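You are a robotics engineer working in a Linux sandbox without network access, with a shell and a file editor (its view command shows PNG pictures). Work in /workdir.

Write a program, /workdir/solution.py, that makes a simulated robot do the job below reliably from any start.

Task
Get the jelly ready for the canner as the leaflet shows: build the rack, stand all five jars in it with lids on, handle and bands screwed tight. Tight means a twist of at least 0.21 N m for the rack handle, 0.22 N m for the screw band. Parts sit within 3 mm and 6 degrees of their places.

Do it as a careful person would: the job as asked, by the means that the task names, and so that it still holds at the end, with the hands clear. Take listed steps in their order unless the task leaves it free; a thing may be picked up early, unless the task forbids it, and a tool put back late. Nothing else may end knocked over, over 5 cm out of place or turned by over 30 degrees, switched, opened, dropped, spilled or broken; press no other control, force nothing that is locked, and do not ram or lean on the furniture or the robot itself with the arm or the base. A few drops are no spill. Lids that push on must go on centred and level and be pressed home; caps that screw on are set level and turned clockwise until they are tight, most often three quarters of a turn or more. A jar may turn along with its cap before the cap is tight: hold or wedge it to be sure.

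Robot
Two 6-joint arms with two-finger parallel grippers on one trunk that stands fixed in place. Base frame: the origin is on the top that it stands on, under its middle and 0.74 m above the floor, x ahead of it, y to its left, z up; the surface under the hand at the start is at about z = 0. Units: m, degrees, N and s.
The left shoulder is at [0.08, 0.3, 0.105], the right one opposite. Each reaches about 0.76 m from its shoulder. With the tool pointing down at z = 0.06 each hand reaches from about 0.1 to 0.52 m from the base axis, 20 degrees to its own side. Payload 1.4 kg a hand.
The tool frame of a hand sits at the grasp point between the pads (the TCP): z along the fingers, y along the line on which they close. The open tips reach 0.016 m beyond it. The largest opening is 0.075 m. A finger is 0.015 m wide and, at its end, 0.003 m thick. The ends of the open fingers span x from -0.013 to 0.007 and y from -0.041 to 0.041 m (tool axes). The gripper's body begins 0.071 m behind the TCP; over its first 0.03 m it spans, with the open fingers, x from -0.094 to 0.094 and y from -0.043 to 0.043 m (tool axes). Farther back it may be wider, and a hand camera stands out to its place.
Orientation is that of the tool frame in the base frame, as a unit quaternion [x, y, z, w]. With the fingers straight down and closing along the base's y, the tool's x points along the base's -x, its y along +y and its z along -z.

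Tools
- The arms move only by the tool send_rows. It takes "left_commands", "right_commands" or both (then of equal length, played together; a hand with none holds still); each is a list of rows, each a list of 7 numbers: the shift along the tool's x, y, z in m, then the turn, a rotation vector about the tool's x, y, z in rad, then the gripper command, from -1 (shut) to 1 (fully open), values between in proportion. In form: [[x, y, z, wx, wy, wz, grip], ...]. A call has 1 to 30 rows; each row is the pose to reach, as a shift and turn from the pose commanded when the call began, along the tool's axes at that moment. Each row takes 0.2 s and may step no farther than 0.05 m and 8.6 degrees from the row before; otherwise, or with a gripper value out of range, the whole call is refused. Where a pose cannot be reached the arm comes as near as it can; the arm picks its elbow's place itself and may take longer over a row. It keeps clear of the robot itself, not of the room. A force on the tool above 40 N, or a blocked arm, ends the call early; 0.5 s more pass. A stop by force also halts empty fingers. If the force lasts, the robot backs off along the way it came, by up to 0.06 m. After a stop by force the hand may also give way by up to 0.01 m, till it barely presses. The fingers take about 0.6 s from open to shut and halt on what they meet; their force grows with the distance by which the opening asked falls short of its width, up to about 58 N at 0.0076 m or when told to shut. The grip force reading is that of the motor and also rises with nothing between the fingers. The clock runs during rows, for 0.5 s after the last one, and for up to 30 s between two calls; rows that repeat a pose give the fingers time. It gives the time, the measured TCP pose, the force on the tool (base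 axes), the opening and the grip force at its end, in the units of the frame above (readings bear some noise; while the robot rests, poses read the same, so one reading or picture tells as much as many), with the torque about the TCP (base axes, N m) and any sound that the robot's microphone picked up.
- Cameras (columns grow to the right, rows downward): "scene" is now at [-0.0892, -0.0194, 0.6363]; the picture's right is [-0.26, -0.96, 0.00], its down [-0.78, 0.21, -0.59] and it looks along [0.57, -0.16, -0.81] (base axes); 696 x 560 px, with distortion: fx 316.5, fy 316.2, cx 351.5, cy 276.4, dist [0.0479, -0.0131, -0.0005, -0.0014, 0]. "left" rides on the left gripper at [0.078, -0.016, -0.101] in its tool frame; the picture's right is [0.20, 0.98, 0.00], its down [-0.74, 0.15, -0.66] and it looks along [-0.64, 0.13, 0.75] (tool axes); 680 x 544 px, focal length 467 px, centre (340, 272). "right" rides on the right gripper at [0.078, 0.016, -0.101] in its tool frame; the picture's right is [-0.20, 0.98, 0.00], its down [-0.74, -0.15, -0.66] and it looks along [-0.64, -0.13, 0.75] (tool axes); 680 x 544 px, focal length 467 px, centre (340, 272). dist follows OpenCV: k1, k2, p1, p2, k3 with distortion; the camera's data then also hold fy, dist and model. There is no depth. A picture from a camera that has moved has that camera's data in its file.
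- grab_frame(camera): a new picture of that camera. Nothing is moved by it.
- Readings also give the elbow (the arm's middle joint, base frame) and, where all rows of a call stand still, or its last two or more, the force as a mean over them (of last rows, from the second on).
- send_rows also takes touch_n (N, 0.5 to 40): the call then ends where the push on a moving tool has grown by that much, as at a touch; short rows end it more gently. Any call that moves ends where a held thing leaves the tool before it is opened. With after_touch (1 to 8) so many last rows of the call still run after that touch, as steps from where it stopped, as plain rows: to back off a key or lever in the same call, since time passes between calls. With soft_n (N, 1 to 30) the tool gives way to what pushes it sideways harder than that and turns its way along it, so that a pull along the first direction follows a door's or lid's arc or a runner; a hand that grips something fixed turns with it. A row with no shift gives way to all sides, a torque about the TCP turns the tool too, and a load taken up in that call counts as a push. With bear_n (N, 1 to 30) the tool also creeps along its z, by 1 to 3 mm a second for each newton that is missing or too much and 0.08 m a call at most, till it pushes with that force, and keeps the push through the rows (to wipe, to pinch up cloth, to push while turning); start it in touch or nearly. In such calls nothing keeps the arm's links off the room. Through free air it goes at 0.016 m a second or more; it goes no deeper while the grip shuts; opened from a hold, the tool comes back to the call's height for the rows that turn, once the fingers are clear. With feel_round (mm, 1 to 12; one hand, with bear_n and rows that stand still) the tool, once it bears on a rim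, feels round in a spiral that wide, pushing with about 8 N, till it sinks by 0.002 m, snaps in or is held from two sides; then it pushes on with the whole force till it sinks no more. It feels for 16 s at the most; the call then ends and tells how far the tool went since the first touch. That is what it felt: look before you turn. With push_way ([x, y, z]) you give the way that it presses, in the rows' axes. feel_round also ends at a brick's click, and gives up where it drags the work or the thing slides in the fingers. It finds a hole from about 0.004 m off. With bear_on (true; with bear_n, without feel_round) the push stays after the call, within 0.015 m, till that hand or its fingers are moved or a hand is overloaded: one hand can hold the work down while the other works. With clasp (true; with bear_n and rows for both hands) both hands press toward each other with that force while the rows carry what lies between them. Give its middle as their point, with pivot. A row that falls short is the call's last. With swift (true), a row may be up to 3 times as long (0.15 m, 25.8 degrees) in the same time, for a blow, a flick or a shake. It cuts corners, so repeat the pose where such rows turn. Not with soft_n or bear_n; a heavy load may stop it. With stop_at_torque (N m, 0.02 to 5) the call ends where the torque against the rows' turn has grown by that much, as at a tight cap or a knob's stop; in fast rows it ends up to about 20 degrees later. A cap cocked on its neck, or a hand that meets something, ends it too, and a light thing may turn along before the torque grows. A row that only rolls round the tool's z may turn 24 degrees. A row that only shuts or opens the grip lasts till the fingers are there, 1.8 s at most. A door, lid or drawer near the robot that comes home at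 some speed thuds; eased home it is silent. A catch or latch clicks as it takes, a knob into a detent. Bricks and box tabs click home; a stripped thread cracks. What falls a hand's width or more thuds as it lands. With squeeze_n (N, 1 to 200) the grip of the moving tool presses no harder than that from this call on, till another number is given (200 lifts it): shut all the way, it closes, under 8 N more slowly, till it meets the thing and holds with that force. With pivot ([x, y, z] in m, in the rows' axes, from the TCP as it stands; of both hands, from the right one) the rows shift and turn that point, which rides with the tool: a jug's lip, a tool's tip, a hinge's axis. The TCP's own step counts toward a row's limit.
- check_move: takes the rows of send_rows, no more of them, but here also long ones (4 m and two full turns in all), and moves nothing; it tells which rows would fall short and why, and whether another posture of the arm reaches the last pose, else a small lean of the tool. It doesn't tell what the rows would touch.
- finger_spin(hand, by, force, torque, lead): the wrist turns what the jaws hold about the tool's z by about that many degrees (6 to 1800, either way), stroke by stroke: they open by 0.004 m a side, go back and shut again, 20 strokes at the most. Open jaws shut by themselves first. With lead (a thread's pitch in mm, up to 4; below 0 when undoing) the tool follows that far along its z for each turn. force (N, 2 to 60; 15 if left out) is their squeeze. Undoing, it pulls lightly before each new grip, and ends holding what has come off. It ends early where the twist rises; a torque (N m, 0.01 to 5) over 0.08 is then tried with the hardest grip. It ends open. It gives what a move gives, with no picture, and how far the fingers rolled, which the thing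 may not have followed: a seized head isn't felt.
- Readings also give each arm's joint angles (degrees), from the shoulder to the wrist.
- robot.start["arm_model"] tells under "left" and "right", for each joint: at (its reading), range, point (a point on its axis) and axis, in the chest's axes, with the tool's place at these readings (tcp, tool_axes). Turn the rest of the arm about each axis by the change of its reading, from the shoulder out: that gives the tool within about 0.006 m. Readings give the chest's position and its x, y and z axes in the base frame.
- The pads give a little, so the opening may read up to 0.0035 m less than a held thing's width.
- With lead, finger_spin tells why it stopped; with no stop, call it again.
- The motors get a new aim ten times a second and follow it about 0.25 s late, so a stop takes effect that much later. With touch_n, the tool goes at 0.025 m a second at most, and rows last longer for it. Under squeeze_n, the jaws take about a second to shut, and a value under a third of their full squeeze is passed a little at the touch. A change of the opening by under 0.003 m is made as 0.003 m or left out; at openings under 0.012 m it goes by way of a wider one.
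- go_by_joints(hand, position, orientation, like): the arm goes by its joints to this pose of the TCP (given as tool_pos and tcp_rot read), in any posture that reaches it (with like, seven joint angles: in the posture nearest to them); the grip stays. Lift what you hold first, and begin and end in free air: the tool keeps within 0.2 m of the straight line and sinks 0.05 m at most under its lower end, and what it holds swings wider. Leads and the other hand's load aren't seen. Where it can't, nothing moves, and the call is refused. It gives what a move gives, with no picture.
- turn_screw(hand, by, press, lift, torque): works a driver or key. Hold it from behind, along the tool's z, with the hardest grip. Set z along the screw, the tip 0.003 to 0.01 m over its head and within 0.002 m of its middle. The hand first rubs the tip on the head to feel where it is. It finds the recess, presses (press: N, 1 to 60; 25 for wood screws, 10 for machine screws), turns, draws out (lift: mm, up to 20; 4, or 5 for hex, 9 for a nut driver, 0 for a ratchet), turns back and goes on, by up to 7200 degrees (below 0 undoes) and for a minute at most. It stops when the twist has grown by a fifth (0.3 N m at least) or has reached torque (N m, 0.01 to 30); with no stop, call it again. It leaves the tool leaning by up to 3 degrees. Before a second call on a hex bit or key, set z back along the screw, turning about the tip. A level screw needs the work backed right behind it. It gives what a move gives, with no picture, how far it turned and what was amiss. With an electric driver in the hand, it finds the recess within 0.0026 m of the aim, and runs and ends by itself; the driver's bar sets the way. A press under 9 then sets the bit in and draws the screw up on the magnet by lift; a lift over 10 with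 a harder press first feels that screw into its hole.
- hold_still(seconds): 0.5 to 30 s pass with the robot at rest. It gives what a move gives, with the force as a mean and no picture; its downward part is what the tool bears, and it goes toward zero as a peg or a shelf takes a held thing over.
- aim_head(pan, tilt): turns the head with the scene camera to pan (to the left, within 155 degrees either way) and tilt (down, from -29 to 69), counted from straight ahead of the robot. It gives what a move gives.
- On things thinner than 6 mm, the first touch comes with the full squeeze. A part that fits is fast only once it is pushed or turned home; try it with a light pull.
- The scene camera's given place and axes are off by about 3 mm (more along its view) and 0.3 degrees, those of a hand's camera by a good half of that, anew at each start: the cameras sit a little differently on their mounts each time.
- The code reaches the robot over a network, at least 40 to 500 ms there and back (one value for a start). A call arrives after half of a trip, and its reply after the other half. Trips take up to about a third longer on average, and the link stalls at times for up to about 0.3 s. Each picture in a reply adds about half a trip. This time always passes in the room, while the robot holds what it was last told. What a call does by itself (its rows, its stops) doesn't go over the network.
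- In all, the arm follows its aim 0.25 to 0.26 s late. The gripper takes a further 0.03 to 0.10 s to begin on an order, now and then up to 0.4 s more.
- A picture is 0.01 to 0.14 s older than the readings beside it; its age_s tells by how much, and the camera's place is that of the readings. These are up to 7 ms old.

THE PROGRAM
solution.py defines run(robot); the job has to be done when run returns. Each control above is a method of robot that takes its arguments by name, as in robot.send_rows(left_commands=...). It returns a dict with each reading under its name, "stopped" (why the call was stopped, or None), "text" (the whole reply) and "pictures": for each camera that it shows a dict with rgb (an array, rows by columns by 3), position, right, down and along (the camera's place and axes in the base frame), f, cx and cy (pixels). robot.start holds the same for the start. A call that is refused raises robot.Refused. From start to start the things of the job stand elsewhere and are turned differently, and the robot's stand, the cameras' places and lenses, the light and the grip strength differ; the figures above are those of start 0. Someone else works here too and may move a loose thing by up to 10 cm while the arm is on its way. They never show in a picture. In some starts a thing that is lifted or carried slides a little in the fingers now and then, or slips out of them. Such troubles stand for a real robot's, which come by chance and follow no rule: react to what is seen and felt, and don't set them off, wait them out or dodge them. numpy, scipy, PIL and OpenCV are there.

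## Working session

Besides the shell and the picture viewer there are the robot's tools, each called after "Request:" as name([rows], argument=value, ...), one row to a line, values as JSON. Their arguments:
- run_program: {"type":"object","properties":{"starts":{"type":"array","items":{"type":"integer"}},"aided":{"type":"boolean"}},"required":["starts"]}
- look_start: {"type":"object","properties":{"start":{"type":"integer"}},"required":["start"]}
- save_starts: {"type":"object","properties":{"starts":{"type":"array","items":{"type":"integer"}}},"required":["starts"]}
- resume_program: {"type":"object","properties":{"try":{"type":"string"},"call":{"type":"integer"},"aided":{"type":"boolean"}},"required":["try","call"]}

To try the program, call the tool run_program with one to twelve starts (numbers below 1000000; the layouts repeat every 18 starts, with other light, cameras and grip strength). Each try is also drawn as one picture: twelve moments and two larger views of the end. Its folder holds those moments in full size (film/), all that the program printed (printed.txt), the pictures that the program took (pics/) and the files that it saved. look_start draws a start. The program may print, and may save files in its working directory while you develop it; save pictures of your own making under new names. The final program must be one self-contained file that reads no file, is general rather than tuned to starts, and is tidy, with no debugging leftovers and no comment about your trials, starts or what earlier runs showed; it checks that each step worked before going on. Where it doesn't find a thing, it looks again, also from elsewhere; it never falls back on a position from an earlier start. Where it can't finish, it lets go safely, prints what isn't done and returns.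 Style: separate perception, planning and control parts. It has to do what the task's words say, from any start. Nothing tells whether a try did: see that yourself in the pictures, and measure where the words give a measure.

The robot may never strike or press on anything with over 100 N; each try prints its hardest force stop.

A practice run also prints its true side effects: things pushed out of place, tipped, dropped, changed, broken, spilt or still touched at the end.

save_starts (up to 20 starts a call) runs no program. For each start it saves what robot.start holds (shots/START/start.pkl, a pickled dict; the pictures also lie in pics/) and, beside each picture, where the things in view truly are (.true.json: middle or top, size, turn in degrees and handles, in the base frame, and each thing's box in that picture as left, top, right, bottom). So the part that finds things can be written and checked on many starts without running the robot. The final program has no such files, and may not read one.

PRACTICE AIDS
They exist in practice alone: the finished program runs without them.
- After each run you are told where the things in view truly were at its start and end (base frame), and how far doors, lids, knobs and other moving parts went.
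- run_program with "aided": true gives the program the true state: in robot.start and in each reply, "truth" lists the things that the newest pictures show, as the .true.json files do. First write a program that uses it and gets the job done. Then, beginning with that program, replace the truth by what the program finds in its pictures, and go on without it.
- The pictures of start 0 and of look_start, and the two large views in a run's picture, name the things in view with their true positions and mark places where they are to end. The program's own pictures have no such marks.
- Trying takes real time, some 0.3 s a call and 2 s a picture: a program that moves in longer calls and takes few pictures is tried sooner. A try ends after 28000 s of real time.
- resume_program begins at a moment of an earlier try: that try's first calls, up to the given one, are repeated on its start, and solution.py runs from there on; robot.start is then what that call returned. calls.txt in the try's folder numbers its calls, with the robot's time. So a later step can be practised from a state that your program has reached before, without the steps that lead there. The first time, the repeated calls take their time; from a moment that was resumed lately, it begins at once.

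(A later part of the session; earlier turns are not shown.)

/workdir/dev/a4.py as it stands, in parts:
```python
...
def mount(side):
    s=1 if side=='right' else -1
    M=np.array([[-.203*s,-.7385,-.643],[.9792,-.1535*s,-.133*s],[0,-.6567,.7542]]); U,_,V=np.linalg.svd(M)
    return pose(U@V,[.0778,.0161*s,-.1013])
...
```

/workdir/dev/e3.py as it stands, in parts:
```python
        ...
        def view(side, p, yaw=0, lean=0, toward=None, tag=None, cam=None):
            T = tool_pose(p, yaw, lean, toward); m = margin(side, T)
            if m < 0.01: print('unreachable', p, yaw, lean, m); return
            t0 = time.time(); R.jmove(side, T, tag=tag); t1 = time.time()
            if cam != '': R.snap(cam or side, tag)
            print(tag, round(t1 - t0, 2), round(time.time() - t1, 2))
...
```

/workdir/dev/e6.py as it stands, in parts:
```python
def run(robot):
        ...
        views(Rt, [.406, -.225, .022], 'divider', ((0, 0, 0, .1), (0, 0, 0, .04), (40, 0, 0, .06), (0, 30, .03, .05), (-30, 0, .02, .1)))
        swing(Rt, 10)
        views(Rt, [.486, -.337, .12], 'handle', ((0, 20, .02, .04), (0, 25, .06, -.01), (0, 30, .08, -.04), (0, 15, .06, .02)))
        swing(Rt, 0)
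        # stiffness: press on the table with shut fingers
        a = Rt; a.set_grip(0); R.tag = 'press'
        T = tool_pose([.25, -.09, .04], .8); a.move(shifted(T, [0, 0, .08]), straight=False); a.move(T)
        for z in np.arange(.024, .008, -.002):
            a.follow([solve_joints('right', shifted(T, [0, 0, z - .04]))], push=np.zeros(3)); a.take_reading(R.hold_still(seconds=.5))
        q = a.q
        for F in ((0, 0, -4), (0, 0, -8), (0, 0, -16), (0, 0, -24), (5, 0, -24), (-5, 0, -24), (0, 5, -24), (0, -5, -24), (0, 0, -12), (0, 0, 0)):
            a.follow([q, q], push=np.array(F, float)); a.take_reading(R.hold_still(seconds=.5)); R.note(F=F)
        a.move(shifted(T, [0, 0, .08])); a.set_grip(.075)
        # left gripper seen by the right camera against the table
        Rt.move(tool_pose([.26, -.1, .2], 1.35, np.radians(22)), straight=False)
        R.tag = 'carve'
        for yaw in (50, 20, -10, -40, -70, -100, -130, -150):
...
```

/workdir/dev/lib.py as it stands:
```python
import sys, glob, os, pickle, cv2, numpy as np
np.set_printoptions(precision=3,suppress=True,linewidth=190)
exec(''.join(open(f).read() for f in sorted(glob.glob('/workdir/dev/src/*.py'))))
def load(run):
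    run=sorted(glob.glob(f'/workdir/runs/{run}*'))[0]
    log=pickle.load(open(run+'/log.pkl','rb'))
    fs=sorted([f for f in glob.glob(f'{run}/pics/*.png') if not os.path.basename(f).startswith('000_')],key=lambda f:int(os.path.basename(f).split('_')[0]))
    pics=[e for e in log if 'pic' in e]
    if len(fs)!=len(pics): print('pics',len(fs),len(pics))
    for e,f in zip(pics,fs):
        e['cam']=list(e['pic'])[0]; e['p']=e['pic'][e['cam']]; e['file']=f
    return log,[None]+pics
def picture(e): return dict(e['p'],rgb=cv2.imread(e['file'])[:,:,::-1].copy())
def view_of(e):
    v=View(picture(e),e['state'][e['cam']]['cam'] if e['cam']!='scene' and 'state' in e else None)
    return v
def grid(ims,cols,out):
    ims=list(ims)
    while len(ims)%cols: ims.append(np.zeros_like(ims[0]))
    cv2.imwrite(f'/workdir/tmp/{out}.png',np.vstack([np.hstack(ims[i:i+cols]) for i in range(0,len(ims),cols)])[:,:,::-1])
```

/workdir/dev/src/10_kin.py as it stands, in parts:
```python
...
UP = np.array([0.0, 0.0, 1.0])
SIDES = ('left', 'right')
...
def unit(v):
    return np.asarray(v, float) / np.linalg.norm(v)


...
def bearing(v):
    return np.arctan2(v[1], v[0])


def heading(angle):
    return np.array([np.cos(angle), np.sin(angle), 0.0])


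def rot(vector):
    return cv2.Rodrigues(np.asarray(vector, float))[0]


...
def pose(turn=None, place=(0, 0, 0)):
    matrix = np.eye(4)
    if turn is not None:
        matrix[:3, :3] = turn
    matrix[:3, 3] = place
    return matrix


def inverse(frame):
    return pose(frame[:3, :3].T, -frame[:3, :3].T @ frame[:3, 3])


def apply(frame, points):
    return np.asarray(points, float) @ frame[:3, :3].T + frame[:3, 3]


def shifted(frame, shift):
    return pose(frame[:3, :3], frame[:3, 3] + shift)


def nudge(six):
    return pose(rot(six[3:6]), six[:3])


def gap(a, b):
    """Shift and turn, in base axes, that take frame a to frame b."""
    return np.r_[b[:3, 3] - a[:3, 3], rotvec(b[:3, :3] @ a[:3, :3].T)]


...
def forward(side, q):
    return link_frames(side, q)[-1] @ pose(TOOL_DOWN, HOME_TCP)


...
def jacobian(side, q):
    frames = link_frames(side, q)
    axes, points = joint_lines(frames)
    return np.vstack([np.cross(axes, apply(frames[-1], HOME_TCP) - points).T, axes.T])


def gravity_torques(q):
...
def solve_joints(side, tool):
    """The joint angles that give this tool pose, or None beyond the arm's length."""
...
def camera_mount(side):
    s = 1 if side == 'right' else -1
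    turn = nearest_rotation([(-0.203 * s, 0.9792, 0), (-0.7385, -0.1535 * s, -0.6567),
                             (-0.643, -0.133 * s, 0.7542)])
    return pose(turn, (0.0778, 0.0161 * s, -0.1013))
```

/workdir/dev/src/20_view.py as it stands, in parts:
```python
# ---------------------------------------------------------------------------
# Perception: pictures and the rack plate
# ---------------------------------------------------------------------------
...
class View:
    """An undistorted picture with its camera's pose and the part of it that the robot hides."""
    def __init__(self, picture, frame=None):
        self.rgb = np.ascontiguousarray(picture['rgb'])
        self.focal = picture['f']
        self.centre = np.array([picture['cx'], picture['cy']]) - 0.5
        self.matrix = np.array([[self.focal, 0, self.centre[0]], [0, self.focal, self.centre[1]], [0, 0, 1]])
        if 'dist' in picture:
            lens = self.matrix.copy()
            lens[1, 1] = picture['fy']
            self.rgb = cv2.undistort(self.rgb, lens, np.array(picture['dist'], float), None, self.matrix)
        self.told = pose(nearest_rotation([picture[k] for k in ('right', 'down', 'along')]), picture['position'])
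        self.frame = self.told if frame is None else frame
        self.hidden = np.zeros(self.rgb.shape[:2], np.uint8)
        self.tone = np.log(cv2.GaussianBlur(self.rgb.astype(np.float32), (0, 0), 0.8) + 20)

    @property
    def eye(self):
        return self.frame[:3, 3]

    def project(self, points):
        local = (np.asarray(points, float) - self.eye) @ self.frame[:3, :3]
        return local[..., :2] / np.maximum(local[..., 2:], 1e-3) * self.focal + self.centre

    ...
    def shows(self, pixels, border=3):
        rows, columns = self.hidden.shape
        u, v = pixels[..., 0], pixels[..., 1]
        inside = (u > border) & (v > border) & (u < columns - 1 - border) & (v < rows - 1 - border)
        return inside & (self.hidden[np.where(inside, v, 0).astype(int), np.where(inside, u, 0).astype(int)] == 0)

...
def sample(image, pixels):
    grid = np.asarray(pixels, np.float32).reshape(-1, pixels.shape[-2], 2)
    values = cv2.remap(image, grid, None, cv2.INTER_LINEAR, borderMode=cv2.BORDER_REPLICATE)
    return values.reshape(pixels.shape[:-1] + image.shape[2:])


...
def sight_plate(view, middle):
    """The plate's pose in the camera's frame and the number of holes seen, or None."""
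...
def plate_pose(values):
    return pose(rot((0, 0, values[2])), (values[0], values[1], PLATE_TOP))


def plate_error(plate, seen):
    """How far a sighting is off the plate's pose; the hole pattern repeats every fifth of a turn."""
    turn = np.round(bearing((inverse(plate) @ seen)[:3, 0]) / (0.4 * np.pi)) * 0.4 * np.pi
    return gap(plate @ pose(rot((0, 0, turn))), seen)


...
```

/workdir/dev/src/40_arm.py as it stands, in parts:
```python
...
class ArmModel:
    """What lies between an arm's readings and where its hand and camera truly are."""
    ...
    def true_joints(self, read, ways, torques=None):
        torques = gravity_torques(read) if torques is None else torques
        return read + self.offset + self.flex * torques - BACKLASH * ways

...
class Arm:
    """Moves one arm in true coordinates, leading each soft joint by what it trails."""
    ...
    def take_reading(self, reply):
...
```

View /workdir/tmp/c1.png

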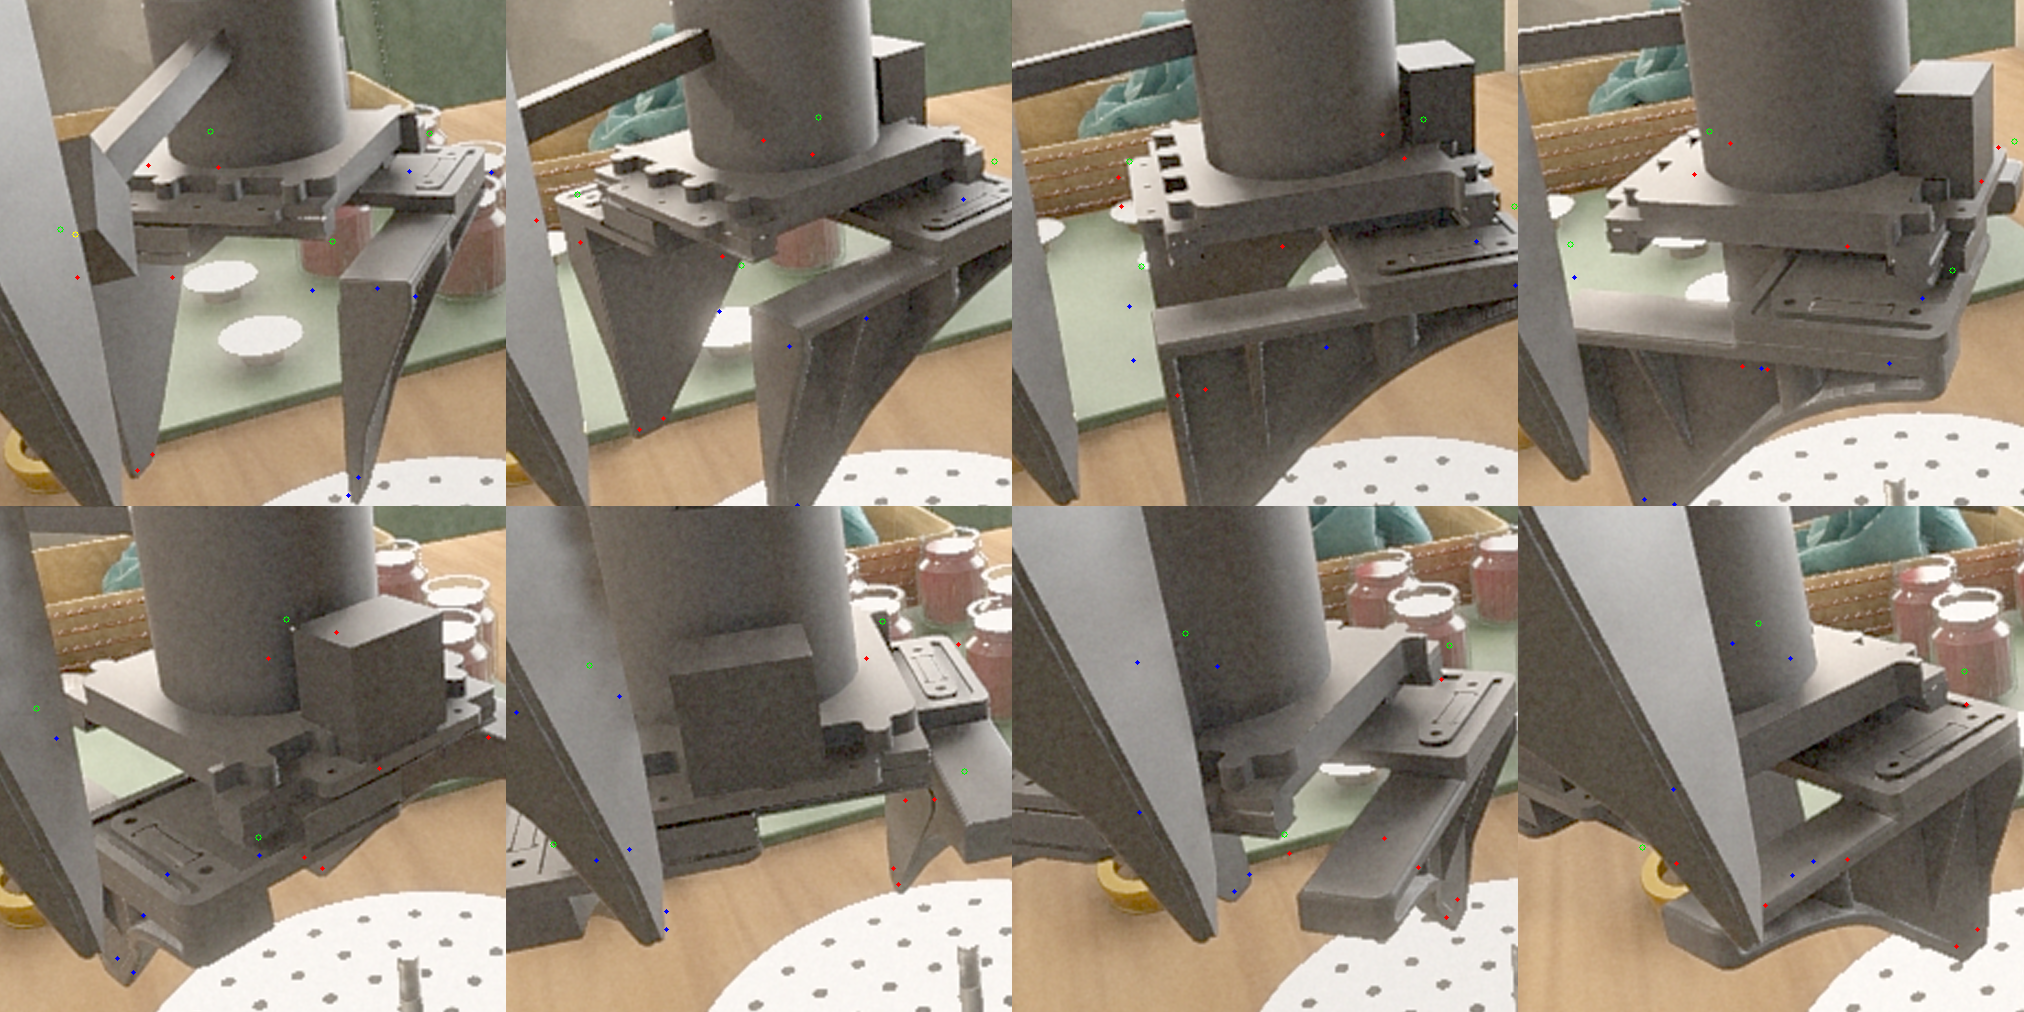

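```bash
cd /workdir/dev; cat > src/22_fit.py <<'E'
# ---------------------------------------------------------------------------
# Perception: fitting a part's outline to a picture
# ---------------------------------------------------------------------------

EDGE_LEVEL = 0.12    # change of tone over two pixels that counts as half an edge


def ring(count):
    """Outward directions and tangents round a level circle."""
    angles = (np.arange(count) + 0.5) * 2 * np.pi / count
    out = np.c_[np.cos(angles), np.sin(angles), np.zeros(count)]
    return out, np.cross(UP, out)


def along_line(a, b, count):
    a, b = np.asarray(a, float), np.asarray(b, float)
    return a + (np.arange(count)[:, None] + 0.5) / count * (b - a), np.tile(unit(b - a), (count, 1))


class Turned:
    """A part that is round about its z, with its origin in its foot. Sizes are (radius, height) in mm."""

    def __init__(self, solid, rims, walls=()):
        self.rims = np.reshape(rims, (-1, 2)) / 1000
        self.walls = np.reshape(walls, (-1, 2, 2)) / 1000
        section = np.zeros((520, 160), np.uint8)
        both_halves = [(20 + 4 * (r if r > 0 else -5), 20 + 4 * z) for r, z in solid]
        cv2.fillPoly(section, [np.round(both_halves).astype(np.int32)], 1)
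        self.section = cv2.erode(section, np.ones((3, 3), np.uint8))

    def blocks(self, points, eye):
        """Whether the part itself stands between these points and the eye."""
        way = (eye - points) / np.linalg.norm(eye - points, axis=1, keepdims=True)
        probes = points[:, None] + way[:, None] * np.geomspace(0.0008, 0.12, 60)[:, None]
        column = np.minimum(20.5 + 4000 * np.hypot(probes[..., 0], probes[..., 1]), 159).astype(int)
        row = np.clip(20.5 + 4000 * probes[..., 2], 0, 519).astype(int)
        return self.section[row, column].any(1)

    def edges(self, eye):
        pieces = []
        for radius, height in self.rims:
            out, tangent = ring(int(14 + 1500 * radius))
            pieces.append((out * radius + height * UP, tangent))
        for (r0, z0), (r1, z1) in self.walls:
            cosine = (r0 + (r1 - r0) / (z1 - z0) * (eye[2] - z0)) / max(np.hypot(eye[0], eye[1]), 1e-6)
            for turn in (-1, 1) if abs(cosine) < 1 else ():
                out = heading(bearing(eye) + turn * np.arccos(cosine))
                pieces.append(along_line(out * r0 + z0 * UP, out * r1 + z1 * UP, int(2 + 400 * abs(z1 - z0))))
        return pieces

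    def outline(self, eye):
        """Points on the edges that show from the eye, and the edges' directions there."""
        points, tangents = map(np.vstack, zip(*self.edges(eye)))
        shown = ~self.blocks(points, eye)
        return points[shown], tangents[shown]


class Wheel(Turned):
    """A hub with wire rings round it."""

    def __init__(self, hub, ring_middles, ring_radius, wire_radius):
        super().__init__(*hub)
        self.ring_middles, self.ring_radius, self.wire_radius = ring_middles, ring_radius, wire_radius

    def edges(self, eye):
        pieces = super().edges(eye)
        out, tangent = ring(24)
        for middle in self.ring_middles:
            wire = middle + out * self.ring_radius
            across = np.cross(tangent, eye - wire)
            across *= self.wire_radius / np.linalg.norm(across, axis=1, keepdims=True)
            pieces += [(wire + across, tangent), (wire - across, tangent)]
        return pieces


def trace(view, shape, frame):
    """The outline of a shape where the picture shows it: base-frame points, pixels and pixel normals."""
    points, tangents = shape.outline(apply(inverse(frame), view.eye))
    points, tangents = apply(frame, points), tangents @ frame[:3, :3].T
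    pixels = view.project(points)
    way = view.project(points + 1e-4 * tangents) - pixels
    normals = way[:, ::-1] * (1, -1) / np.maximum(np.linalg.norm(way, axis=1, keepdims=True), 1e-9)
    shown = view.shows(pixels)
    return points[shown], pixels[shown], normals[shown]


def edge_strength(view, pixels, normals):
    """How plainly an edge runs through each pixel across its normal, from 0 to 1."""
    xx, xy, yy = np.moveaxis(sample(view.slopes(), pixels), -1, 0)
    across = np.abs(xx * normals[..., 0] ** 2 + 2 * xy * normals[..., 0] * normals[..., 1] + yy * normals[..., 1] ** 2)
    plain = np.maximum(np.sqrt(across) - np.sqrt(np.abs(xx + yy - across)), 0)
    return plain / (plain + EDGE_LEVEL)


def nearest_edges(view, pixels, normals, reach):
    """For each pixel, the distance along its normal to the likeliest edge, and that edge's strength."""
    steps = np.arange(-np.ceil(2 * reach) - 1, np.ceil(2 * reach) + 2) / 2
    line = pixels[:, None] + normals[:, None] * steps[:, None]
    sideways = normals[:, None, ::-1] * (1.3, -1.3)
    strength = sum(edge_strength(view, line + k * sideways, normals[:, None]) for k in (-1, 0, 1)) / 3
    before, peak, after = strength[:, :-2], strength[:, 1:-1], strength[:, 2:]
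    merit = np.where((peak > before) & (peak >= after), peak, 0) * np.exp(-(steps[1:-1] / reach) ** 2)
    best = np.arange(len(pixels)), merit.argmax(1)
    bend = np.minimum(before[best] - 2 * peak[best] + after[best], -1e-6)
    distance = steps[1:-1][best[1]] + np.clip(0.25 * (before[best] - after[best]) / bend, -0.25, 0.25)
    return distance, np.where(merit[best] > 0, peak[best], 0)


def best_shifts(view, pixels, normals, reach, count):
    """The shifts of an outline in the picture, within reach, that lay it on most edges."""
    steps = np.arange(-reach, reach + 1, 1.5)
    shifts = np.stack(np.meshgrid(steps, steps), -1).reshape(-1, 2)
    thin = slice(None, None, len(pixels) // 120 + 1)
    score = edge_strength(view, shifts[:, None] + pixels[thin], normals[thin]).mean(1).reshape(len(steps), -1)
    score = cv2.GaussianBlur(score.astype(np.float32), (0, 0), 0.8)
    peaks = np.flatnonzero(score == cv2.dilate(score, np.ones((5, 5), np.uint8)))
    return shifts[peaks[np.argsort(-score.ravel()[peaks])[:count]]]


def settle_outline(view, shape, frame, guess, spread, axes, reaches):
    """Draws the outline onto the nearest edges, held near the guess by the spread of each motion."""
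    to_base = np.kron(np.eye(2), axes)
    for reach in reaches:
        points, pixels, normals = trace(view, shape, frame)
        if len(points) < 12:
            break
        distance, strength = nearest_edges(view, pixels, normals, reach)
        pivot, held = apply(frame, shape.middle), apply(guess, shape.middle)
        slope = np.stack([np.sum((view.project(points + 1e-5 * a) - pixels) * normals, 1) for a in np.eye(3)], 1) * 1e5
        rates = np.c_[slope, np.cross(points - pivot, slope)] @ to_base * spread
        strayed = np.r_[pivot - held, gap(guess, frame)[3:]] @ to_base / spread
        step = np.zeros(6)
        for _ in range(5):
            weight = 0.3 * strength / (1 + ((distance - rates @ step) / (0.3 * reach)) ** 2) ** 2
            step = np.linalg.solve((rates.T * weight) @ rates + np.eye(6), (rates.T * weight) @ distance - strayed)
        step = to_base @ (step * spread)
        frame = pose(rot(step[3:]), pivot + step[:3]) @ shifted(frame, -pivot)
    return frame


def support(view, shape, frame):
    """How well the picture bears out this pose, from 0 to 1, and how many outline points show."""
    _, pixels, normals = trace(view, shape, frame)
    if len(pixels) < 12:
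        return 0.0, len(pixels)
    distance, strength = nearest_edges(view, pixels, normals, 2)
    return float(np.mean(np.minimum(strength / 0.4, 1) * np.exp(-(distance / 1.2) ** 2))), len(pixels)


def fit_outline(view, shape, guesses, spread, search, axes=np.eye(3)):
    """The pose, within `search` m of one of the guesses, that fits the picture best, and its support."""
    best = guesses[0], 0.0
    for guess in guesses:
        points, pixels, normals = trace(view, shape, guess)
        if len(points) < 12:
            continue
        middle = apply(guess, shape.middle)
        scale = view.focal / ((middle - view.eye) @ view.frame[:3, 2])
        wide = axes * np.asarray(spread[:3]) ** 2 @ axes.T
        rates = np.stack([view.project(middle + 1e-4 * a) - view.project(middle) for a in np.eye(3)], 1) * 1e4
        for shift in best_shifts(view, pixels, normals, min(search * scale, 70), 3):
            start = shifted(guess, wide @ rates.T @ np.linalg.solve(rates @ wide @ rates.T, shift))
            frame = settle_outline(view, shape, start, guess, np.asarray(spread), axes, (5, 4, 3, 2.5, 2, 2))
            best = max(best, (frame, support(view, shape, frame)[0]), key=lambda found: found[1])
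    return best


E
python - <<'E'
s=open('src/20_view.py').read()
s=s.replace("        self.tone = np.log(cv2.GaussianBlur(self.rgb.astype(np.float32), (0, 0), 0.8) + 20)\n","        self.tensor = None\n")
s=s.replace("    def project(self, points):",'''    def slopes(self):
        """The colour structure tensor (xx, xy, yy) of the picture's log tones."""
        if self.tensor is None:
            tone = np.log(cv2.GaussianBlur(self.rgb.astype(np.float32), (0, 0), 0.7) + 30)
            du, dv = (cv2.Sobel(tone, cv2.CV_32F, *order) / 4 for order in ((1, 0), (0, 1)))
            self.tensor = np.dstack([(du * du).sum(2), (du * dv).sum(2), (dv * dv).sum(2)])
        return self.tensor

    def project(self, points):''')
open('src/20_view.py','w').write(s)
s=open('src/22_fit.py').read()
s=s.replace("        section = np.zeros((520","        self.middle = np.mean(solid, 0) * (0, 0.001) @ [[0, 0, 0], UP]\n        section = np.zeros((520")
open('src/22_fit.py','w').write(s)
E
cat > fing.py <<'E'
exec(open('/workdir/dev/lib.py').read())
V0=np.array([[7.5,32,-50],[5,8,-10],[5,2.6,16],[5,.2,16],[-6,.2,15.5],[-19,1.2,1],[-45,3,-37]])/1e3
class Fingers:
    middle=np.zeros(3)
    def __init__(s,V,w): s.V=V; s.w=w
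    def outline(s,eye):
        P=[]
        for sg in (1,-1):
            W=(s.V+[0,s.w/2,0])*[1,sg,1]
            P+=[along_line(W[i],W[i+1],n) for i,n in enumerate((12,14,3,6,10,12))]
        return tuple(map(np.vstack,zip(*P)))
data=[]
for st in range(18):
    S=pickle.load(open(f'/workdir/shots/{st}/start.pkl','rb'))
    for side in SIDES: data.append(((st,side),View(S['pictures'][side],camera_mount(side)),.0751))
log,pics=load('012')
for n in (36,37,38,41,42,43): data.append(((15,pics[n]['cam']),View(picture(pics[n]),camera_mount(pics[n]['cam'])),pics[n]['state'][pics[n]['cam']]['width']))
V=V0.copy(); keys=sorted({d[0] for d in data}); sp=np.r_[.003,.003,.003,.004,.004,.004]
F={k:np.eye(4) for k in keys}
for it in range(5):
    for k,v,w in data[:36]:
        F[k],sc=fit_outline(v,Fingers(V,w),[np.eye(4)],sp,.005)
    obs=[]
    for k,v,w in data:
        P,T=Fingers(V,w).outline(None); px=v.project(apply(F[k],P)); way=v.project(apply(F[k],P+1e-4*T))-px; N=way[:,::-1]*(1,-1)/np.linalg.norm(way,axis=1,keepdims=True)
        d,s=nearest_edges(v,px,N,4 if it<3 else 2.5); s=s*v.shows(px); obs.append((px+N*d[:,None],N,np.sqrt(s)*(3 if w<.07 else 1)))
    def res(x):
        W=V0+x[:21].reshape(7,3); X=x[21:].reshape(-1,6); r=[]
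        O={w:Fingers(W,w).outline(None)[0] for w in {d[2] for d in data}}
        for (k,v,w),(p,N,s) in zip(data,obs):
            e=np.sum((v.project(apply(nudge(X[keys.index(k)]),O[w]))-p)*N,1)/.5; r.append(s*e/np.sqrt(1+e*e/2))
        return np.r_[np.concatenate(r),x[:21]/.004,(X/[.003,.002,.003,.003,.003,.003]).ravel(),X.mean(0)/[.0001,.0001,.0001,.0002,.0002,.0002]]
    x0=np.r_[(V-V0).ravel(),np.concatenate([gap(np.eye(4),F[k]) for k in keys])]
    s=least_squares(res,x0,x_scale=.001,max_nfev=4); V=V0+s.x[:21].reshape(7,3); X=s.x[21:].reshape(-1,6)
    print(it,round(s.cost),X.std(0)*1e3)
print((V*1e3).round(1).tolist())
for side in SIDES:
    Y=np.array([gap(np.eye(4),inverse(camera_mount(side))@inverse(nudge(X[keys.index((st,side))]))@camera_mount(side)) for st in range(18)])
    print(side,'mean',Y.mean(0)*1e3,'std',Y.std(0)*1e3,'s15',Y[15]*1e3,'s0',Y[0]*1e3,'s12',Y[12]*1e3)
print([round(support(v,Fingers(V,w),nudge(X[keys.index(k)]))[0],2) for k,v,w in data])
E
time python fing.py
```

```text
0 1143 [1.69  1.105 1.38  1.827 1.273 1.327]
1 1209 [1.643 1.081 1.511 1.866 0.816 1.379]
2 846 [1.69  1.085 1.559 1.761 0.8   1.589]
3 992 [1.566 1.162 1.438 1.668 1.008 1.824]
4 959 [1.587 1.161 1.428 1.739 0.858 1.794]
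[[9.8, 30.7, -50.7], [6.0, 7.4, -12.1], [5.8, 2.6, 15.8], [5.3, 0.0, 15.4], [-5.4, 0.1, 15.4], [-17.9, 0.1, 1.5], [-49.2, 2.2, -33.2]]
left mean [ 0.18   0.035 -0.338 -0.08  -0.605  0.121] std [0.812 1.082 1.685 0.816 1.497 1.734] s15 [-1.522  0.894 -0.503 -1.552 -3.012  0.914] s0 [-0.002  0.517 -2.389  0.572 -1.621  1.524] s12 [-0.656  0.919  0.592 -0.058 -0.695 -1.901]
right mean [-0.021 -0.003  0.348  0.229  0.432  0.03 ] std [1.335 0.907 1.983 1.021 1.864 1.713] s15 [-1.417 -0.498  2.736  2.547  6.769 -0.538] s0 [-0.845 -0.166  0.839 -0.354  0.19   0.759] s12 [ 2.862  0.454 -2.124 -0.119  0.87   1.424]
[0.77, 0.83, 0.77, 0.73, 0.77, 0.83, 0.8, 0.78, 0.73, 0.79, 0.78, 0.8, 0.74, 0.79, 0.78, 0.83, 0.77, 0.68, 0.77, 0.85, 0.8, 0.81, 0.82, 0.85, 0.8, 0.8, 0.77, 0.83, 0.76, 0.46, 0.37, 0.76, 0.79, 0.72, 0.76, 0.82, 0.31, 0.38, 0.19, 0.77, 0.78, 0.78]
real	0m19.223s
user	0m22.867s
sys	0m0.660s
```

```bash
cd /workdir/dev; cat > cal5.py <<'E'
exec(open('/workdir/dev/lib.py').read())
V=np.array([[9.8,30.7,-50.7],[6.0,7.4,-12.1],[5.8,2.6,15.8],[5.3,0,15.4],[-5.4,.1,15.4],[-17.9,.1,1.5],[-49.2,2.2,-33.2]])/1e3
class Fingers:
    middle=np.zeros(3)
    def outline(s,eye):
        P=[]
        for sg in (1,-1):
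            W=(V+[0,.0751/2,0])*[1,sg,1]
            P+=[along_line(W[i],W[i+1],n) for i,n in enumerate((12,14,3,6,10,12))]
        return tuple(map(np.vstack,zip(*P)))
def jr(side,r):
    a=Arm.__new__(Arm); a.side=side; a.take_reading(r); return a.read
out={}
for run in ('005_start0','005_start12','005_start30','012'):
    log,pics=load(run); S=[]; fing={}
    mid=np.array([t for e in log for t in e.get('truth',[]) if 'plate' in t['name']][0]['centre'])
    for side in SIDES:
        P=[e for e in pics[1:] if e['cam']==side and e['tag'] in('plate','cal','stud')]
        if not P: continue
        vs=[View(picture(e)) for e in P]
        v=View(picture(P[0]),camera_mount(side)); v.tensor=np.median([x.slopes() for x in vs[:9]],0)
        F,sc=fit_outline(v,Fingers(),[pose(place=camera_mount(side)[:3,2]*d) for d in(-.004,0,.004)],np.r_[.003,.003,.003,.003,.003,.003],.005)
        fing[side]=inverse(F)@camera_mount(side)
        print(run,side,round(sc,2),gap(np.eye(4),inverse(camera_mount(side))@fing[side])*1e3)
        for e,x in zip(P,vs):
            r=sight_plate(x,mid)
            if not r or r[1]<28: continue
            read=solve_joints(side,x.told@inverse(camera_mount(side)))
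            aim=e['state'][side]['aim'] if 'state' in e else solve_joints(side,e['cmd'][side])
            S.append(dict(side=side,read=read,ways=np.tanh((aim-read)/.002),plate=r[0],n=r[1]))
    out[run]=(S,fing,mid)
pickle.dump(out,open('/workdir/tmp/cal5.pkl','wb'))
E
python cal5.py; cat > cal6.py <<'E'
exec(open('/workdir/dev/lib.py').read())
D=pickle.load(open('/workdir/tmp/cal5.pkl','rb'))
for run,(S,fing,mid) in D.items():
  for s in S: s['g']=gravity_torques(s['read'])
  for mode in (0,1):
    def un(x): return {side:ArmModel(side,x[k*16:k*16+16]) for k,side in enumerate(SIDES)}
    def err(x):
        M=un(x); P=shifted(plate_pose(x[32:35]),[0,0,x[35]]); r=[]
        for s in S:
            m=M[s['side']]; T=s['plate'].copy(); T[:3,3]*=1+x[36]
            r.append(plate_error(P,forward(s['side'],m.true_joints(s['read'],s['ways'],s['g']))@m.mount@T))
        return np.array(r)
    def res(x):
        M=un(x); f=[gap(np.eye(4),M[k].mount@inverse(fing[k]))[:3]/(.0003 if mode else 1) for k in fing]
        return np.r_[(err(x)/np.repeat([.0004,.002],3)).ravel(),x[:32]/np.tile(ArmModel.SPREAD*np.r_[np.ones(12),[3]*4],2),x[35]/.01,x[36]/.05,np.ravel(f)]
    s=S[0]; f=forward(s['side'],s['read'])@camera_mount(s['side'])@s['plate']
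    x=least_squares(res,np.r_[np.zeros(32),f[:2,3],bearing(f[:3,0]),0,0],x_scale=.01,max_nfev=10).x
    print(run,mode,len(S),'rms',(err(x).std(0)*[1e3,1e3,1e3,57,57,57]).round(2),'plate err',((x[32:34]-mid[:2])*1e3).round(1),'z',round(x[35]*1e3,1),'scale',round(x[36],4))
    for k,side in enumerate(SIDES):
        if side in fing: y=x[k*16:k*16+16]; print('     ',side,np.degrees(y[:6]).round(2),(y[6:12]*1e3).round(1),y[12:].round(2))
E
python cal6.py
```

```text
005_start0 right 0.8 [-0.79  -0.122  0.718 -0.107 -0.106 -0.027]
005_start12 left 0.82 [-0.744  0.967  0.368  0.025 -0.148 -0.514]
005_start12 right 0.8 [ 2.945  0.446 -2.218 -0.12   0.213  0.551]
005_start30 left 0.78 [-0.717 -0.199  0.124  0.049 -0.092 -0.173]
005_start30 right 0.81 [ 0.21  -0.245  1.919 -0.304 -0.045 -0.819]
012 left 0.8 [-0.913  0.281  4.28   0.034 -0.097  0.072]
012 right 0.82 [-0.462 -0.814  2.561 -0.08  -0.037 -0.13 ]
005_start0 0 18 rms [0.34 0.2  0.27 0.07 0.05 0.1 ] plate err [10.4 -5.8] z -0.6 scale 0.0008
      right [ 0.   -0.71  0.34 -2.85  1.85 -1.19] [-0.8 -0.2  0.2  0.8 -0.1  0.6] [ 0.27 -0.16  0.04 -0.06]
005_start0 1 18 rms [0.34 0.2  0.27 0.07 0.05 0.1 ] plate err [10.  -5.9] z -0.6 scale -0.0012
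      right [ 0.   -0.83  0.45 -2.88  1.85 -1.18] [-0.8 -0.1  0.6  0.8 -0.   0.6] [ 0.39 -0.19  0.09 -0.03]
005_start12 0 39 rms [0.41 0.42 0.55 0.11 0.07 0.13] plate err [ 2.8 -3.1] z 0.8 scale 0.0009
      left [-0.91  0.06 -0.06 -1.26 -1.04  0.43] [-0.9  0.6  0.2 -0.8 -1.9 -0.5] [-0.55  0.09 -0.07 -0.61]
      right [-0.36  0.37 -0.25  0.48  1.32  0.05] [ 2.  -0.3 -1.9 -1.7  4.5  1.5] [-0.98  0.2  -0.37  0.31]
005_start12 1 39 rms [0.4  0.43 0.55 0.1  0.07 0.13] plate err [ 2.7 -3. ] z 1.4 scale 0.0003
      left [-0.92  0.03 -0.12 -1.18 -1.04  0.3 ] [-0.6  0.7  0.2 -0.7 -3.4  1.1] [-0.52  0.08 -0.07 -0.65]
      right [-0.35  0.42 -0.28  0.51  1.33 -0.01] [ 2.3  0.1 -2.2 -1.8  3.5  2.5] [-1.03  0.17 -0.47  0.1 ]
005_start30 0 38 rms [0.59 0.52 0.54 0.1  0.07 0.16] plate err [ 1.1 -1.9] z 1.6 scale 0.0012
      left [-0.72  0.19 -0.23 -1.15 -1.08  0.36] [-0.8 -0.4 -0.3  0.5 -0.5  0.5] [-0.73  0.05 -0.12 -0.97]
      right [-0.11  0.39 -0.15  0.53  1.37  0.05] [ 0.2 -0.6  1.4 -2.8 -0.7 -0.7] [-1.06  0.05 -0.63  0.14]
005_start30 1 38 rms [0.58 0.53 0.53 0.1  0.08 0.16] plate err [ 1.  -1.8] z 1.8 scale -0.0002
      left [-0.72  0.14 -0.19 -1.16 -1.08  0.31] [-0.7 -0.3 -0.   0.6 -1.   1.1] [-0.69  0.04 -0.12 -0.98]
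      right [-0.09  0.38 -0.18  0.56  1.37  0.05] [ 0.2 -0.6  1.8 -2.7 -0.9 -0.5] [-1.06  0.08 -0.61  0.15]
012 0 18 rms [0.51 0.74 0.3  0.08 0.05 0.18] plate err [1.5 0.9] z 3.7 scale 0.0022
      left [ 0.6  -0.05 -0.05  0.15  0.37  0.76] [-1.   0.3  3.  -2.2 -0.3  0.9] [-0.44 -0.46 -0.44 -0.29]
      right [ 0.97  0.7  -1.18 -0.02  2.44 -0.98] [ 0.1  0.6  1.4 -1.  -1.9 -1.8] [-1.16 -0.06 -0.61  0.09]
012 1 18 rms [0.52 0.73 0.3  0.08 0.06 0.18] plate err [1.5 0.8] z 2.7 scale 0.0013
      left [ 0.57 -0.14  0.06  0.05  0.36  0.69] [-0.9 -0.1  4.1 -1.9 -0.8  1.5] [-0.41 -0.4  -0.29 -0.41]
      right [ 0.99  0.65 -1.27  0.04  2.46 -0.94] [-0.2 -0.8  2.6 -1.2 -1.6 -1.9] [-1.1  -0.03 -0.38  0.2 ]
```

```bash
cd /workdir/dev; cat > cal6.py <<'E'
exec(open('/workdir/dev/lib.py').read())
D=pickle.load(open('/workdir/tmp/cal5.pkl','rb'))
log,pics=load('012'); touch=[e for e in log if e['tag']=='press' and e['name']=='hold_still'][2]['state']['right']['read']
print(np.degrees(touch))
# pooled fit: shared flex / backlash / plate height, per-start offsets
runs=list(D); NP=27
for r in runs:
    for s in D[r][0]: s['g']=gravity_torques(s['read'])
def model(x,i,side):
    y=x[20+i*NP:20+(i+1)*NP]; k=SIDES.index(side); return y[k*12:k*12+6],camera_mount(side)@nudge(y[k*12+6:k*12+12]),y[24:27]
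def tq(x,off,s): return s['read']+off+x[:6]*s['g']-x[6:12]*s['ways']+x[12:18]*np.tanh(s['g']/.1)
def err(x,i):
    r=[]; M={side:model(x,i,side) for side in SIDES}
    for s in D[runs[i]][0]:
        off,m,p=M[s['side']]; r.append(plate_error(shifted(plate_pose(p),[0,0,x[18]]),forward(s['side'],tq(x,off,s))@m@s['plate']))
    return np.array(r)
def res(x):
    o=[x[:6]/np.radians([.1,.1,.1,1,1,.1]),x[6:18]/.005,[x[18]/.003,x[19]]]
    for i,r in enumerate(runs):
        y=x[20+i*NP:20+(i+1)*NP]
        o+=[(err(x,i)/np.repeat([.0004,.002],3)).ravel(),y[:24]/np.tile(ArmModel.SPREAD[:12],2),(y[24:26]-D[r][2][:2])/.0005]
        o+=[gap(np.eye(4),model(x,i,k)[1]@inverse(f))[:3]/.0004 for k,f in D[r][1].items()]
    return np.concatenate(o)
x0=np.zeros(20+NP*len(runs))
for i,r in enumerate(runs):
    s=D[r][0][0]; f=forward(s['side'],s['read'])@camera_mount(s['side'])@s['plate']; x0[20+i*NP+24:20+i*NP+27]=*D[r][2][:2],bearing(f[:3,0])
x=least_squares(res,x0,x_scale=.01,max_nfev=6).x
print('flex',np.degrees(x[:6]),'back',np.degrees(x[6:12]),'play',np.degrees(x[12:18]),'z',x[18])
for i,r in enumerate(runs): print(r,(err(x,i).std(0)*[1e3,1e3,1e3,57,57,57]).round(2),[np.degrees(model(x,i,s)[0]).round(2) for s in SIDES])
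print(forward('right',tq(x,model(x,3,'right')[0],dict(read=touch,g=gravity_torques(touch),ways=0)))[:3,3])
print((err(x,3)*[1e3,1e3,1e3,57,57,57]).round(2))
E
time python cal6.py
```

```text
[ 46.714  16.213  19.769 -35.535  -2.604   2.401]
flex [ 0.     0.03  -0.067  0.332  0.007  0.002] back [0.161 0.06  0.031 0.028 0.094 0.015] play [-0.    -0.018  0.064  0.139  0.061  0.183] z 0.0017641052588687287
005_start0 [0.27 0.34 0.73 0.07 0.04 0.1 ] [array([ 0.,  0.,  0., -0.,  0.,  0.]), array([ 1.79, -1.04,  0.87, -2.29,  1.85, -1.15])]
005_start12 [0.39 0.34 0.59 0.12 0.06 0.13] [array([-1.  , -0.27,  0.85, -1.27, -1.06,  0.2 ]), array([-0.12,  0.14,  0.41,  0.37,  1.36,  0.17])]
005_start30 [0.57 0.48 0.57 0.11 0.06 0.16] [array([-0.75, -0.16,  0.71, -1.28, -1.09,  0.2 ]), array([0.06, 0.15, 0.44, 0.35, 1.38, 0.11])]
012 [0.57 0.67 0.27 0.09 0.06 0.18] [array([ 0.38, -0.04,  0.76, -0.3 ,  0.37,  0.62]), array([ 1.  ,  0.08,  0.03, -0.48,  2.46, -0.78])]
[ 0.25  -0.089  0.022]
[[ 0.16 -0.08 -0.02 -0.02  0.09 -0.2 ]
 [ 0.39  1.51 -0.55 -0.03  0.07  0.04]
 [ 0.45  0.1  -0.03 -0.2   0.14  0.24]
 [ 0.8   0.55 -0.23 -0.03  0.17  0.  ]
 [ 1.08  1.06  0.1  -0.02  0.05  0.34]
 [-0.05 -0.86  0.61 -0.08  0.08 -0.19]
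 [ 0.38  0.68  0.04 -0.06  0.08 -0.08]
 [-1.   -1.12 -0.01 -0.13 -0.   -0.35]
 [-0.45  0.01 -0.27  0.07  0.13 -0.01]
 [-1.09 -1.23  0.31 -0.24  0.05 -0.32]
 [-0.47 -0.18  0.25 -0.09  0.09  0.3 ]
 [ 0.58 -0.18  0.05 -0.04 -0.06  0.09]
 [-0.31  0.12 -0.13  0.03  0.09  0.04]
 [ 0.01  0.23  0.09  0.09  0.09 -0.02]
 [ 0.54 -0.46  0.44  0.02  0.14  0.05]
 [-0.14  0.04 -0.16  0.12  0.   -0.1 ]
 [-0.21 -0.18 -0.16  0.03 -0.02  0.09]
 [-0.37 -0.06 -0.2   0.02 -0.02  0.09]]
real	0m13.304s
user	0m13.807s
sys	0m0.091s
```

```bash
cd /workdir/dev; cat >> cal6.py <<'E'
for i in (3,2):
  prev=None
  for s,e in zip(D[runs[i]][0],err(x,i)):
    J=jacobian(s['side'],s['read']); W=np.repeat([1,.2],3); J[:3]+=np.cross(J[3:].T,(np.r_[D[runs[i]][2][:2],0]-forward(s['side'],s['read'])[:3,3])).T
    dq=-np.linalg.solve((J.T*W**2)@J+np.eye(6)*1e-3,(J.T*W**2)@e)
    if prev is not None: print(s['side'][0],'move',np.degrees(s['read']-prev).round(0),'ways',s['ways'].round(1),'true-read',np.degrees(dq-x[6:12]*s['ways']).round(2))
    prev=s['read']
  print()
E
python cal6.py | sed -n 25,66p
```

```text
 [-0.37 -0.06 -0.2   0.02 -0.02  0.09]]
l move [ 5. 13. -9. -6.  0. 46.] ways [ 1.  1. -1. -1.  1.  1.] true-read [-0.47  0.01 -0.15  0.08 -0.2  -0.26]
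l move [ -5.  -6.   9. -17.  -1. -24.] ways [-0.6 -1.   1.  -1.  -1.  -1. ] true-read [-0.17  0.05 -0.04  0.08 -0.12  0.09]
l move [  1. -26.   4.  22.  -0. -23.] ways [ 1.  -1.   1.   1.  -1.  -0.2] true-read [-0.63 -0.13  0.09 -0.04 -0.16 -0.34]
l move [ -0.  26.  -4. -22.  -0. -23.] ways [ 1.   1.  -1.  -1.   1.  -0.8] true-read [-0.43 -0.1   0.1  -0.02 -0.1   0.1 ]
l move [ -5.   6.  -9.  17.  -1. -24.] ways [ 0.6  1.  -1.   1.  -1.  -0.9] true-read [-0.13 -0.15  0.26 -0.14 -0.05 -0.18]
l move [ 5.  4. -1.  4.  1. 47.] ways [ 1.  1. -1.  1.  1.  1.] true-read [-0.39 -0.05  0.03 -0.06 -0.2  -0.3 ]
l move [ -1.  22. -18.   0.  -1.  -1.] ways [ 0.7  1.  -1.   1.  -1.  -0.9] true-read [ 0.09  0.04 -0.1   0.08  0.   -0.14]
l move [  4. -10.  17. -12.   0. -47.] ways [ 1.  -1.   1.  -1.  -1.  -0.9] true-read [-0.13 -0.04  0.04 -0.08  0.07  0.03]
l move [-6. -0.  1. -0. -1. 94.] ways [ 0.7 -1.   1.  -0.7 -1.   1. ] true-read [ 0.01  0.22 -0.16  0.12 -0.12 -0.19]
l move [  3. -22.  29. -32.   0. -47.] ways [ 1. -1.  1. -1. -1. -1.] true-read [-0.11  0.11 -0.02 -0.05  0.15  0.37]
r move [ 97.  11. -37.  46.   0.   2.] ways [ 0.4 -1.   1.   0.9 -1.  -0.9] true-read [-0.01  0.02  0.02 -0.03  0.04  0.16]
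r move [  3.  13. -14.  -2.   1.  33.] ways [ 0.7  1.  -1.  -1.   1.   1. ] true-read [-0.07 -0.08  0.04  0.01  0.01  0.04]
r move [ -4.  -6.  12. -19.  -1. -17.] ways [-1.  -1.   0.7 -1.  -1.  -1. ] true-read [0.24 0.04 0.01 0.03 0.23 0.01]
r move [  1. -27.  14.  14.   1. -17.] ways [ 0.5 -1.   1.   1.   1.  -1. ] true-read [ 0.25 -0.03  0.17 -0.18  0.15  0.3 ]
r move [  0.  28. -14. -13.  -0. -17.] ways [-0.7  1.  -1.  -1.  -1.  -1. ] true-read [ 0.14  0.06 -0.17  0.19  0.12 -0.09]
r move [ -3.   5. -11.  19.  -1. -17.] ways [-1.  1. -1.  1. -1. -1.] true-read [ 0.17  0.03 -0.12  0.05  0.11  0.11]
r move [ 3.  5. -3.  5.  1. 34.] ways [ 0.8  1.  -1.   1.   1.   1. ] true-read [-0.17  0.02 -0.14  0.06 -0.1   0.04]

l move [-10.  25. -35.  26.  -7.  40.] ways [-0.9  1.  -1.   1.  -1.   1. ] true-read [ 0.02  0.12 -0.02  0.01 -0.04 -0.19]
l move [ 11. -19.  19. -16.  15. -40.] ways [ 1.  -1.   1.  -1.   1.  -0.8] true-read [-0.39 -0.02  0.09 -0.06 -0.28  0.04]
l move [  9.   2.   1.  -1.  14. 116.] ways [ 1.   1.   0.4 -1.   1.   1. ] true-read [-0.27 -0.11 -0.08  0.05 -0.12  0.05]
l move [-13.  -7.  13.  -1. -24. -30.] ways [-0.1 -0.   1.  -1.  -1.  -1. ] true-read [-0.02  0.09 -0.02 -0.01  0.    0.04]
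l move [  5.  14. -24.  21.  -3. -68.] ways [ 1.  1. -1.  1. -1. -1.] true-read [-0.33 -0.08 -0.04  0.09  0.06 -0.2 ]
l move [ -7.  11.  -4. -17.   9.  13.] ways [-1.   1.  -1.  -0.2  1.   1. ] true-read [ 0.16  0.11 -0.11  0.13 -0.15  0.14]
l move [ 1. -4. -5. 21. -0.  5.] ways [ 0.  -1.  -1.   1.  -1.   0.7] true-read [-0.36  0.08  0.02 -0.04 -0.12 -0.29]
l move [  2. -18.  33. -39.   1.  68.] ways [ 1. -1.  1. -1.  1.  1.] true-read [-0.3   0.06  0.01  0.04 -0.19  0.22]
l move [  14.   27.  -34.   33.   -1. -147.] ways [ 0.9  1.  -1.   1.  -1.  -1. ] true-read [-0.15 -0.2  -0.08  0.03  0.06 -0.08]
l move [-29. -11.  15. -11. -20. -35.] ways [-0.9 -1.  -0.6 -0.9 -1.  -1. ] true-read [-0.09  0.29  0.06  0.02 -0.13 -0.12]
l move [ 20.  -3.   7. -21.  26.  71.] ways [ 1.  -1.   1.  -1.   1.   0.9] true-read [-0.14  0.01 -0.01  0.07 -0.1   0.18]
l move [ -5.  -0. -19.  33. -10.  18.] ways [-0.5  1.  -1.   1.  -1.   1. ] true-read [-0.12 -0.02 -0.01  0.   -0.05 -0.28]
l move [ -4.  -1.  18. -19.   6. -88.] ways [-1. -1.  1. -1.  1. -1.] true-read [ 0.    0.02  0.07 -0.01 -0.29 -0.05]
l move [  1.  13. -19.  32. -13.  -6.] ways [ 1.  1. -1.  1. -1. -1.] true-read [-0.27 -0.01 -0.02  0.04  0.1  -0.38]
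l move [  2.   6. -12.  -4.   5. 191.] ways [ 1.  1. -1.  0.  1.  1.] true-read [-0.22  0.05 -0.08  0.07 -0.1  -0.26]
l move [ -3. -14.  22. -16.  -3. -37.] ways [ 0.8 -1.   0.6 -1.  -1.   0.3] true-read [ 0.04  0.17 -0.06  0.04 -0.01 -0.06]
l move [  12.   -8.    6.   -7.   10. -131.] ways [ 1.  1. -1.  1.  1. -1.] true-read [-0.31 -0.14  0.03 -0.04 -0.2  -0.04]
l move [ -6.  25. -28.  23.  -4.  46.] ways [ 0.8  1.  -1.   1.  -1.   1. ] true-read [ 0.14 -0.04 -0.05 -0.02  0.06 -0.25]
l move [ 13. -21.  18. -19.  14.   7.] ways [ 1. -1.  1. -1.  1.  1.] true-read [-0.19 -0.16  0.   -0.05 -0.03 -0.05]
r move [ 79.  17. -13.  10. -21.  61.] ways [-0.7 -1.   1.  -0.9  1.   1. ] true-read [ 0.17 -0.02 -0.09  0.05 -0.1   0.11]
r move [10. -3.  0.  1.  8. 14.] ways [ 0.8 -1.  -1.   1.   1.   0.7] true-read [-0.08  0.02  0.04  0.03 -0.06  0.1 ]
r move [ -1. -25.  33. -31.  -7.  25.] ways [-1. -1.  1. -1. -1.  1.] true-read [ 0.26  0.09  0.09 -0.14  0.21 -0.1 ]
r move [   7.   15.  -13.   14.   17. -133.] ways [ 0.8  1.  -1.   1.   1.  -1. ] true-read [-0.13  0.2  -0.04  0.01 -0.01  0.04]
```

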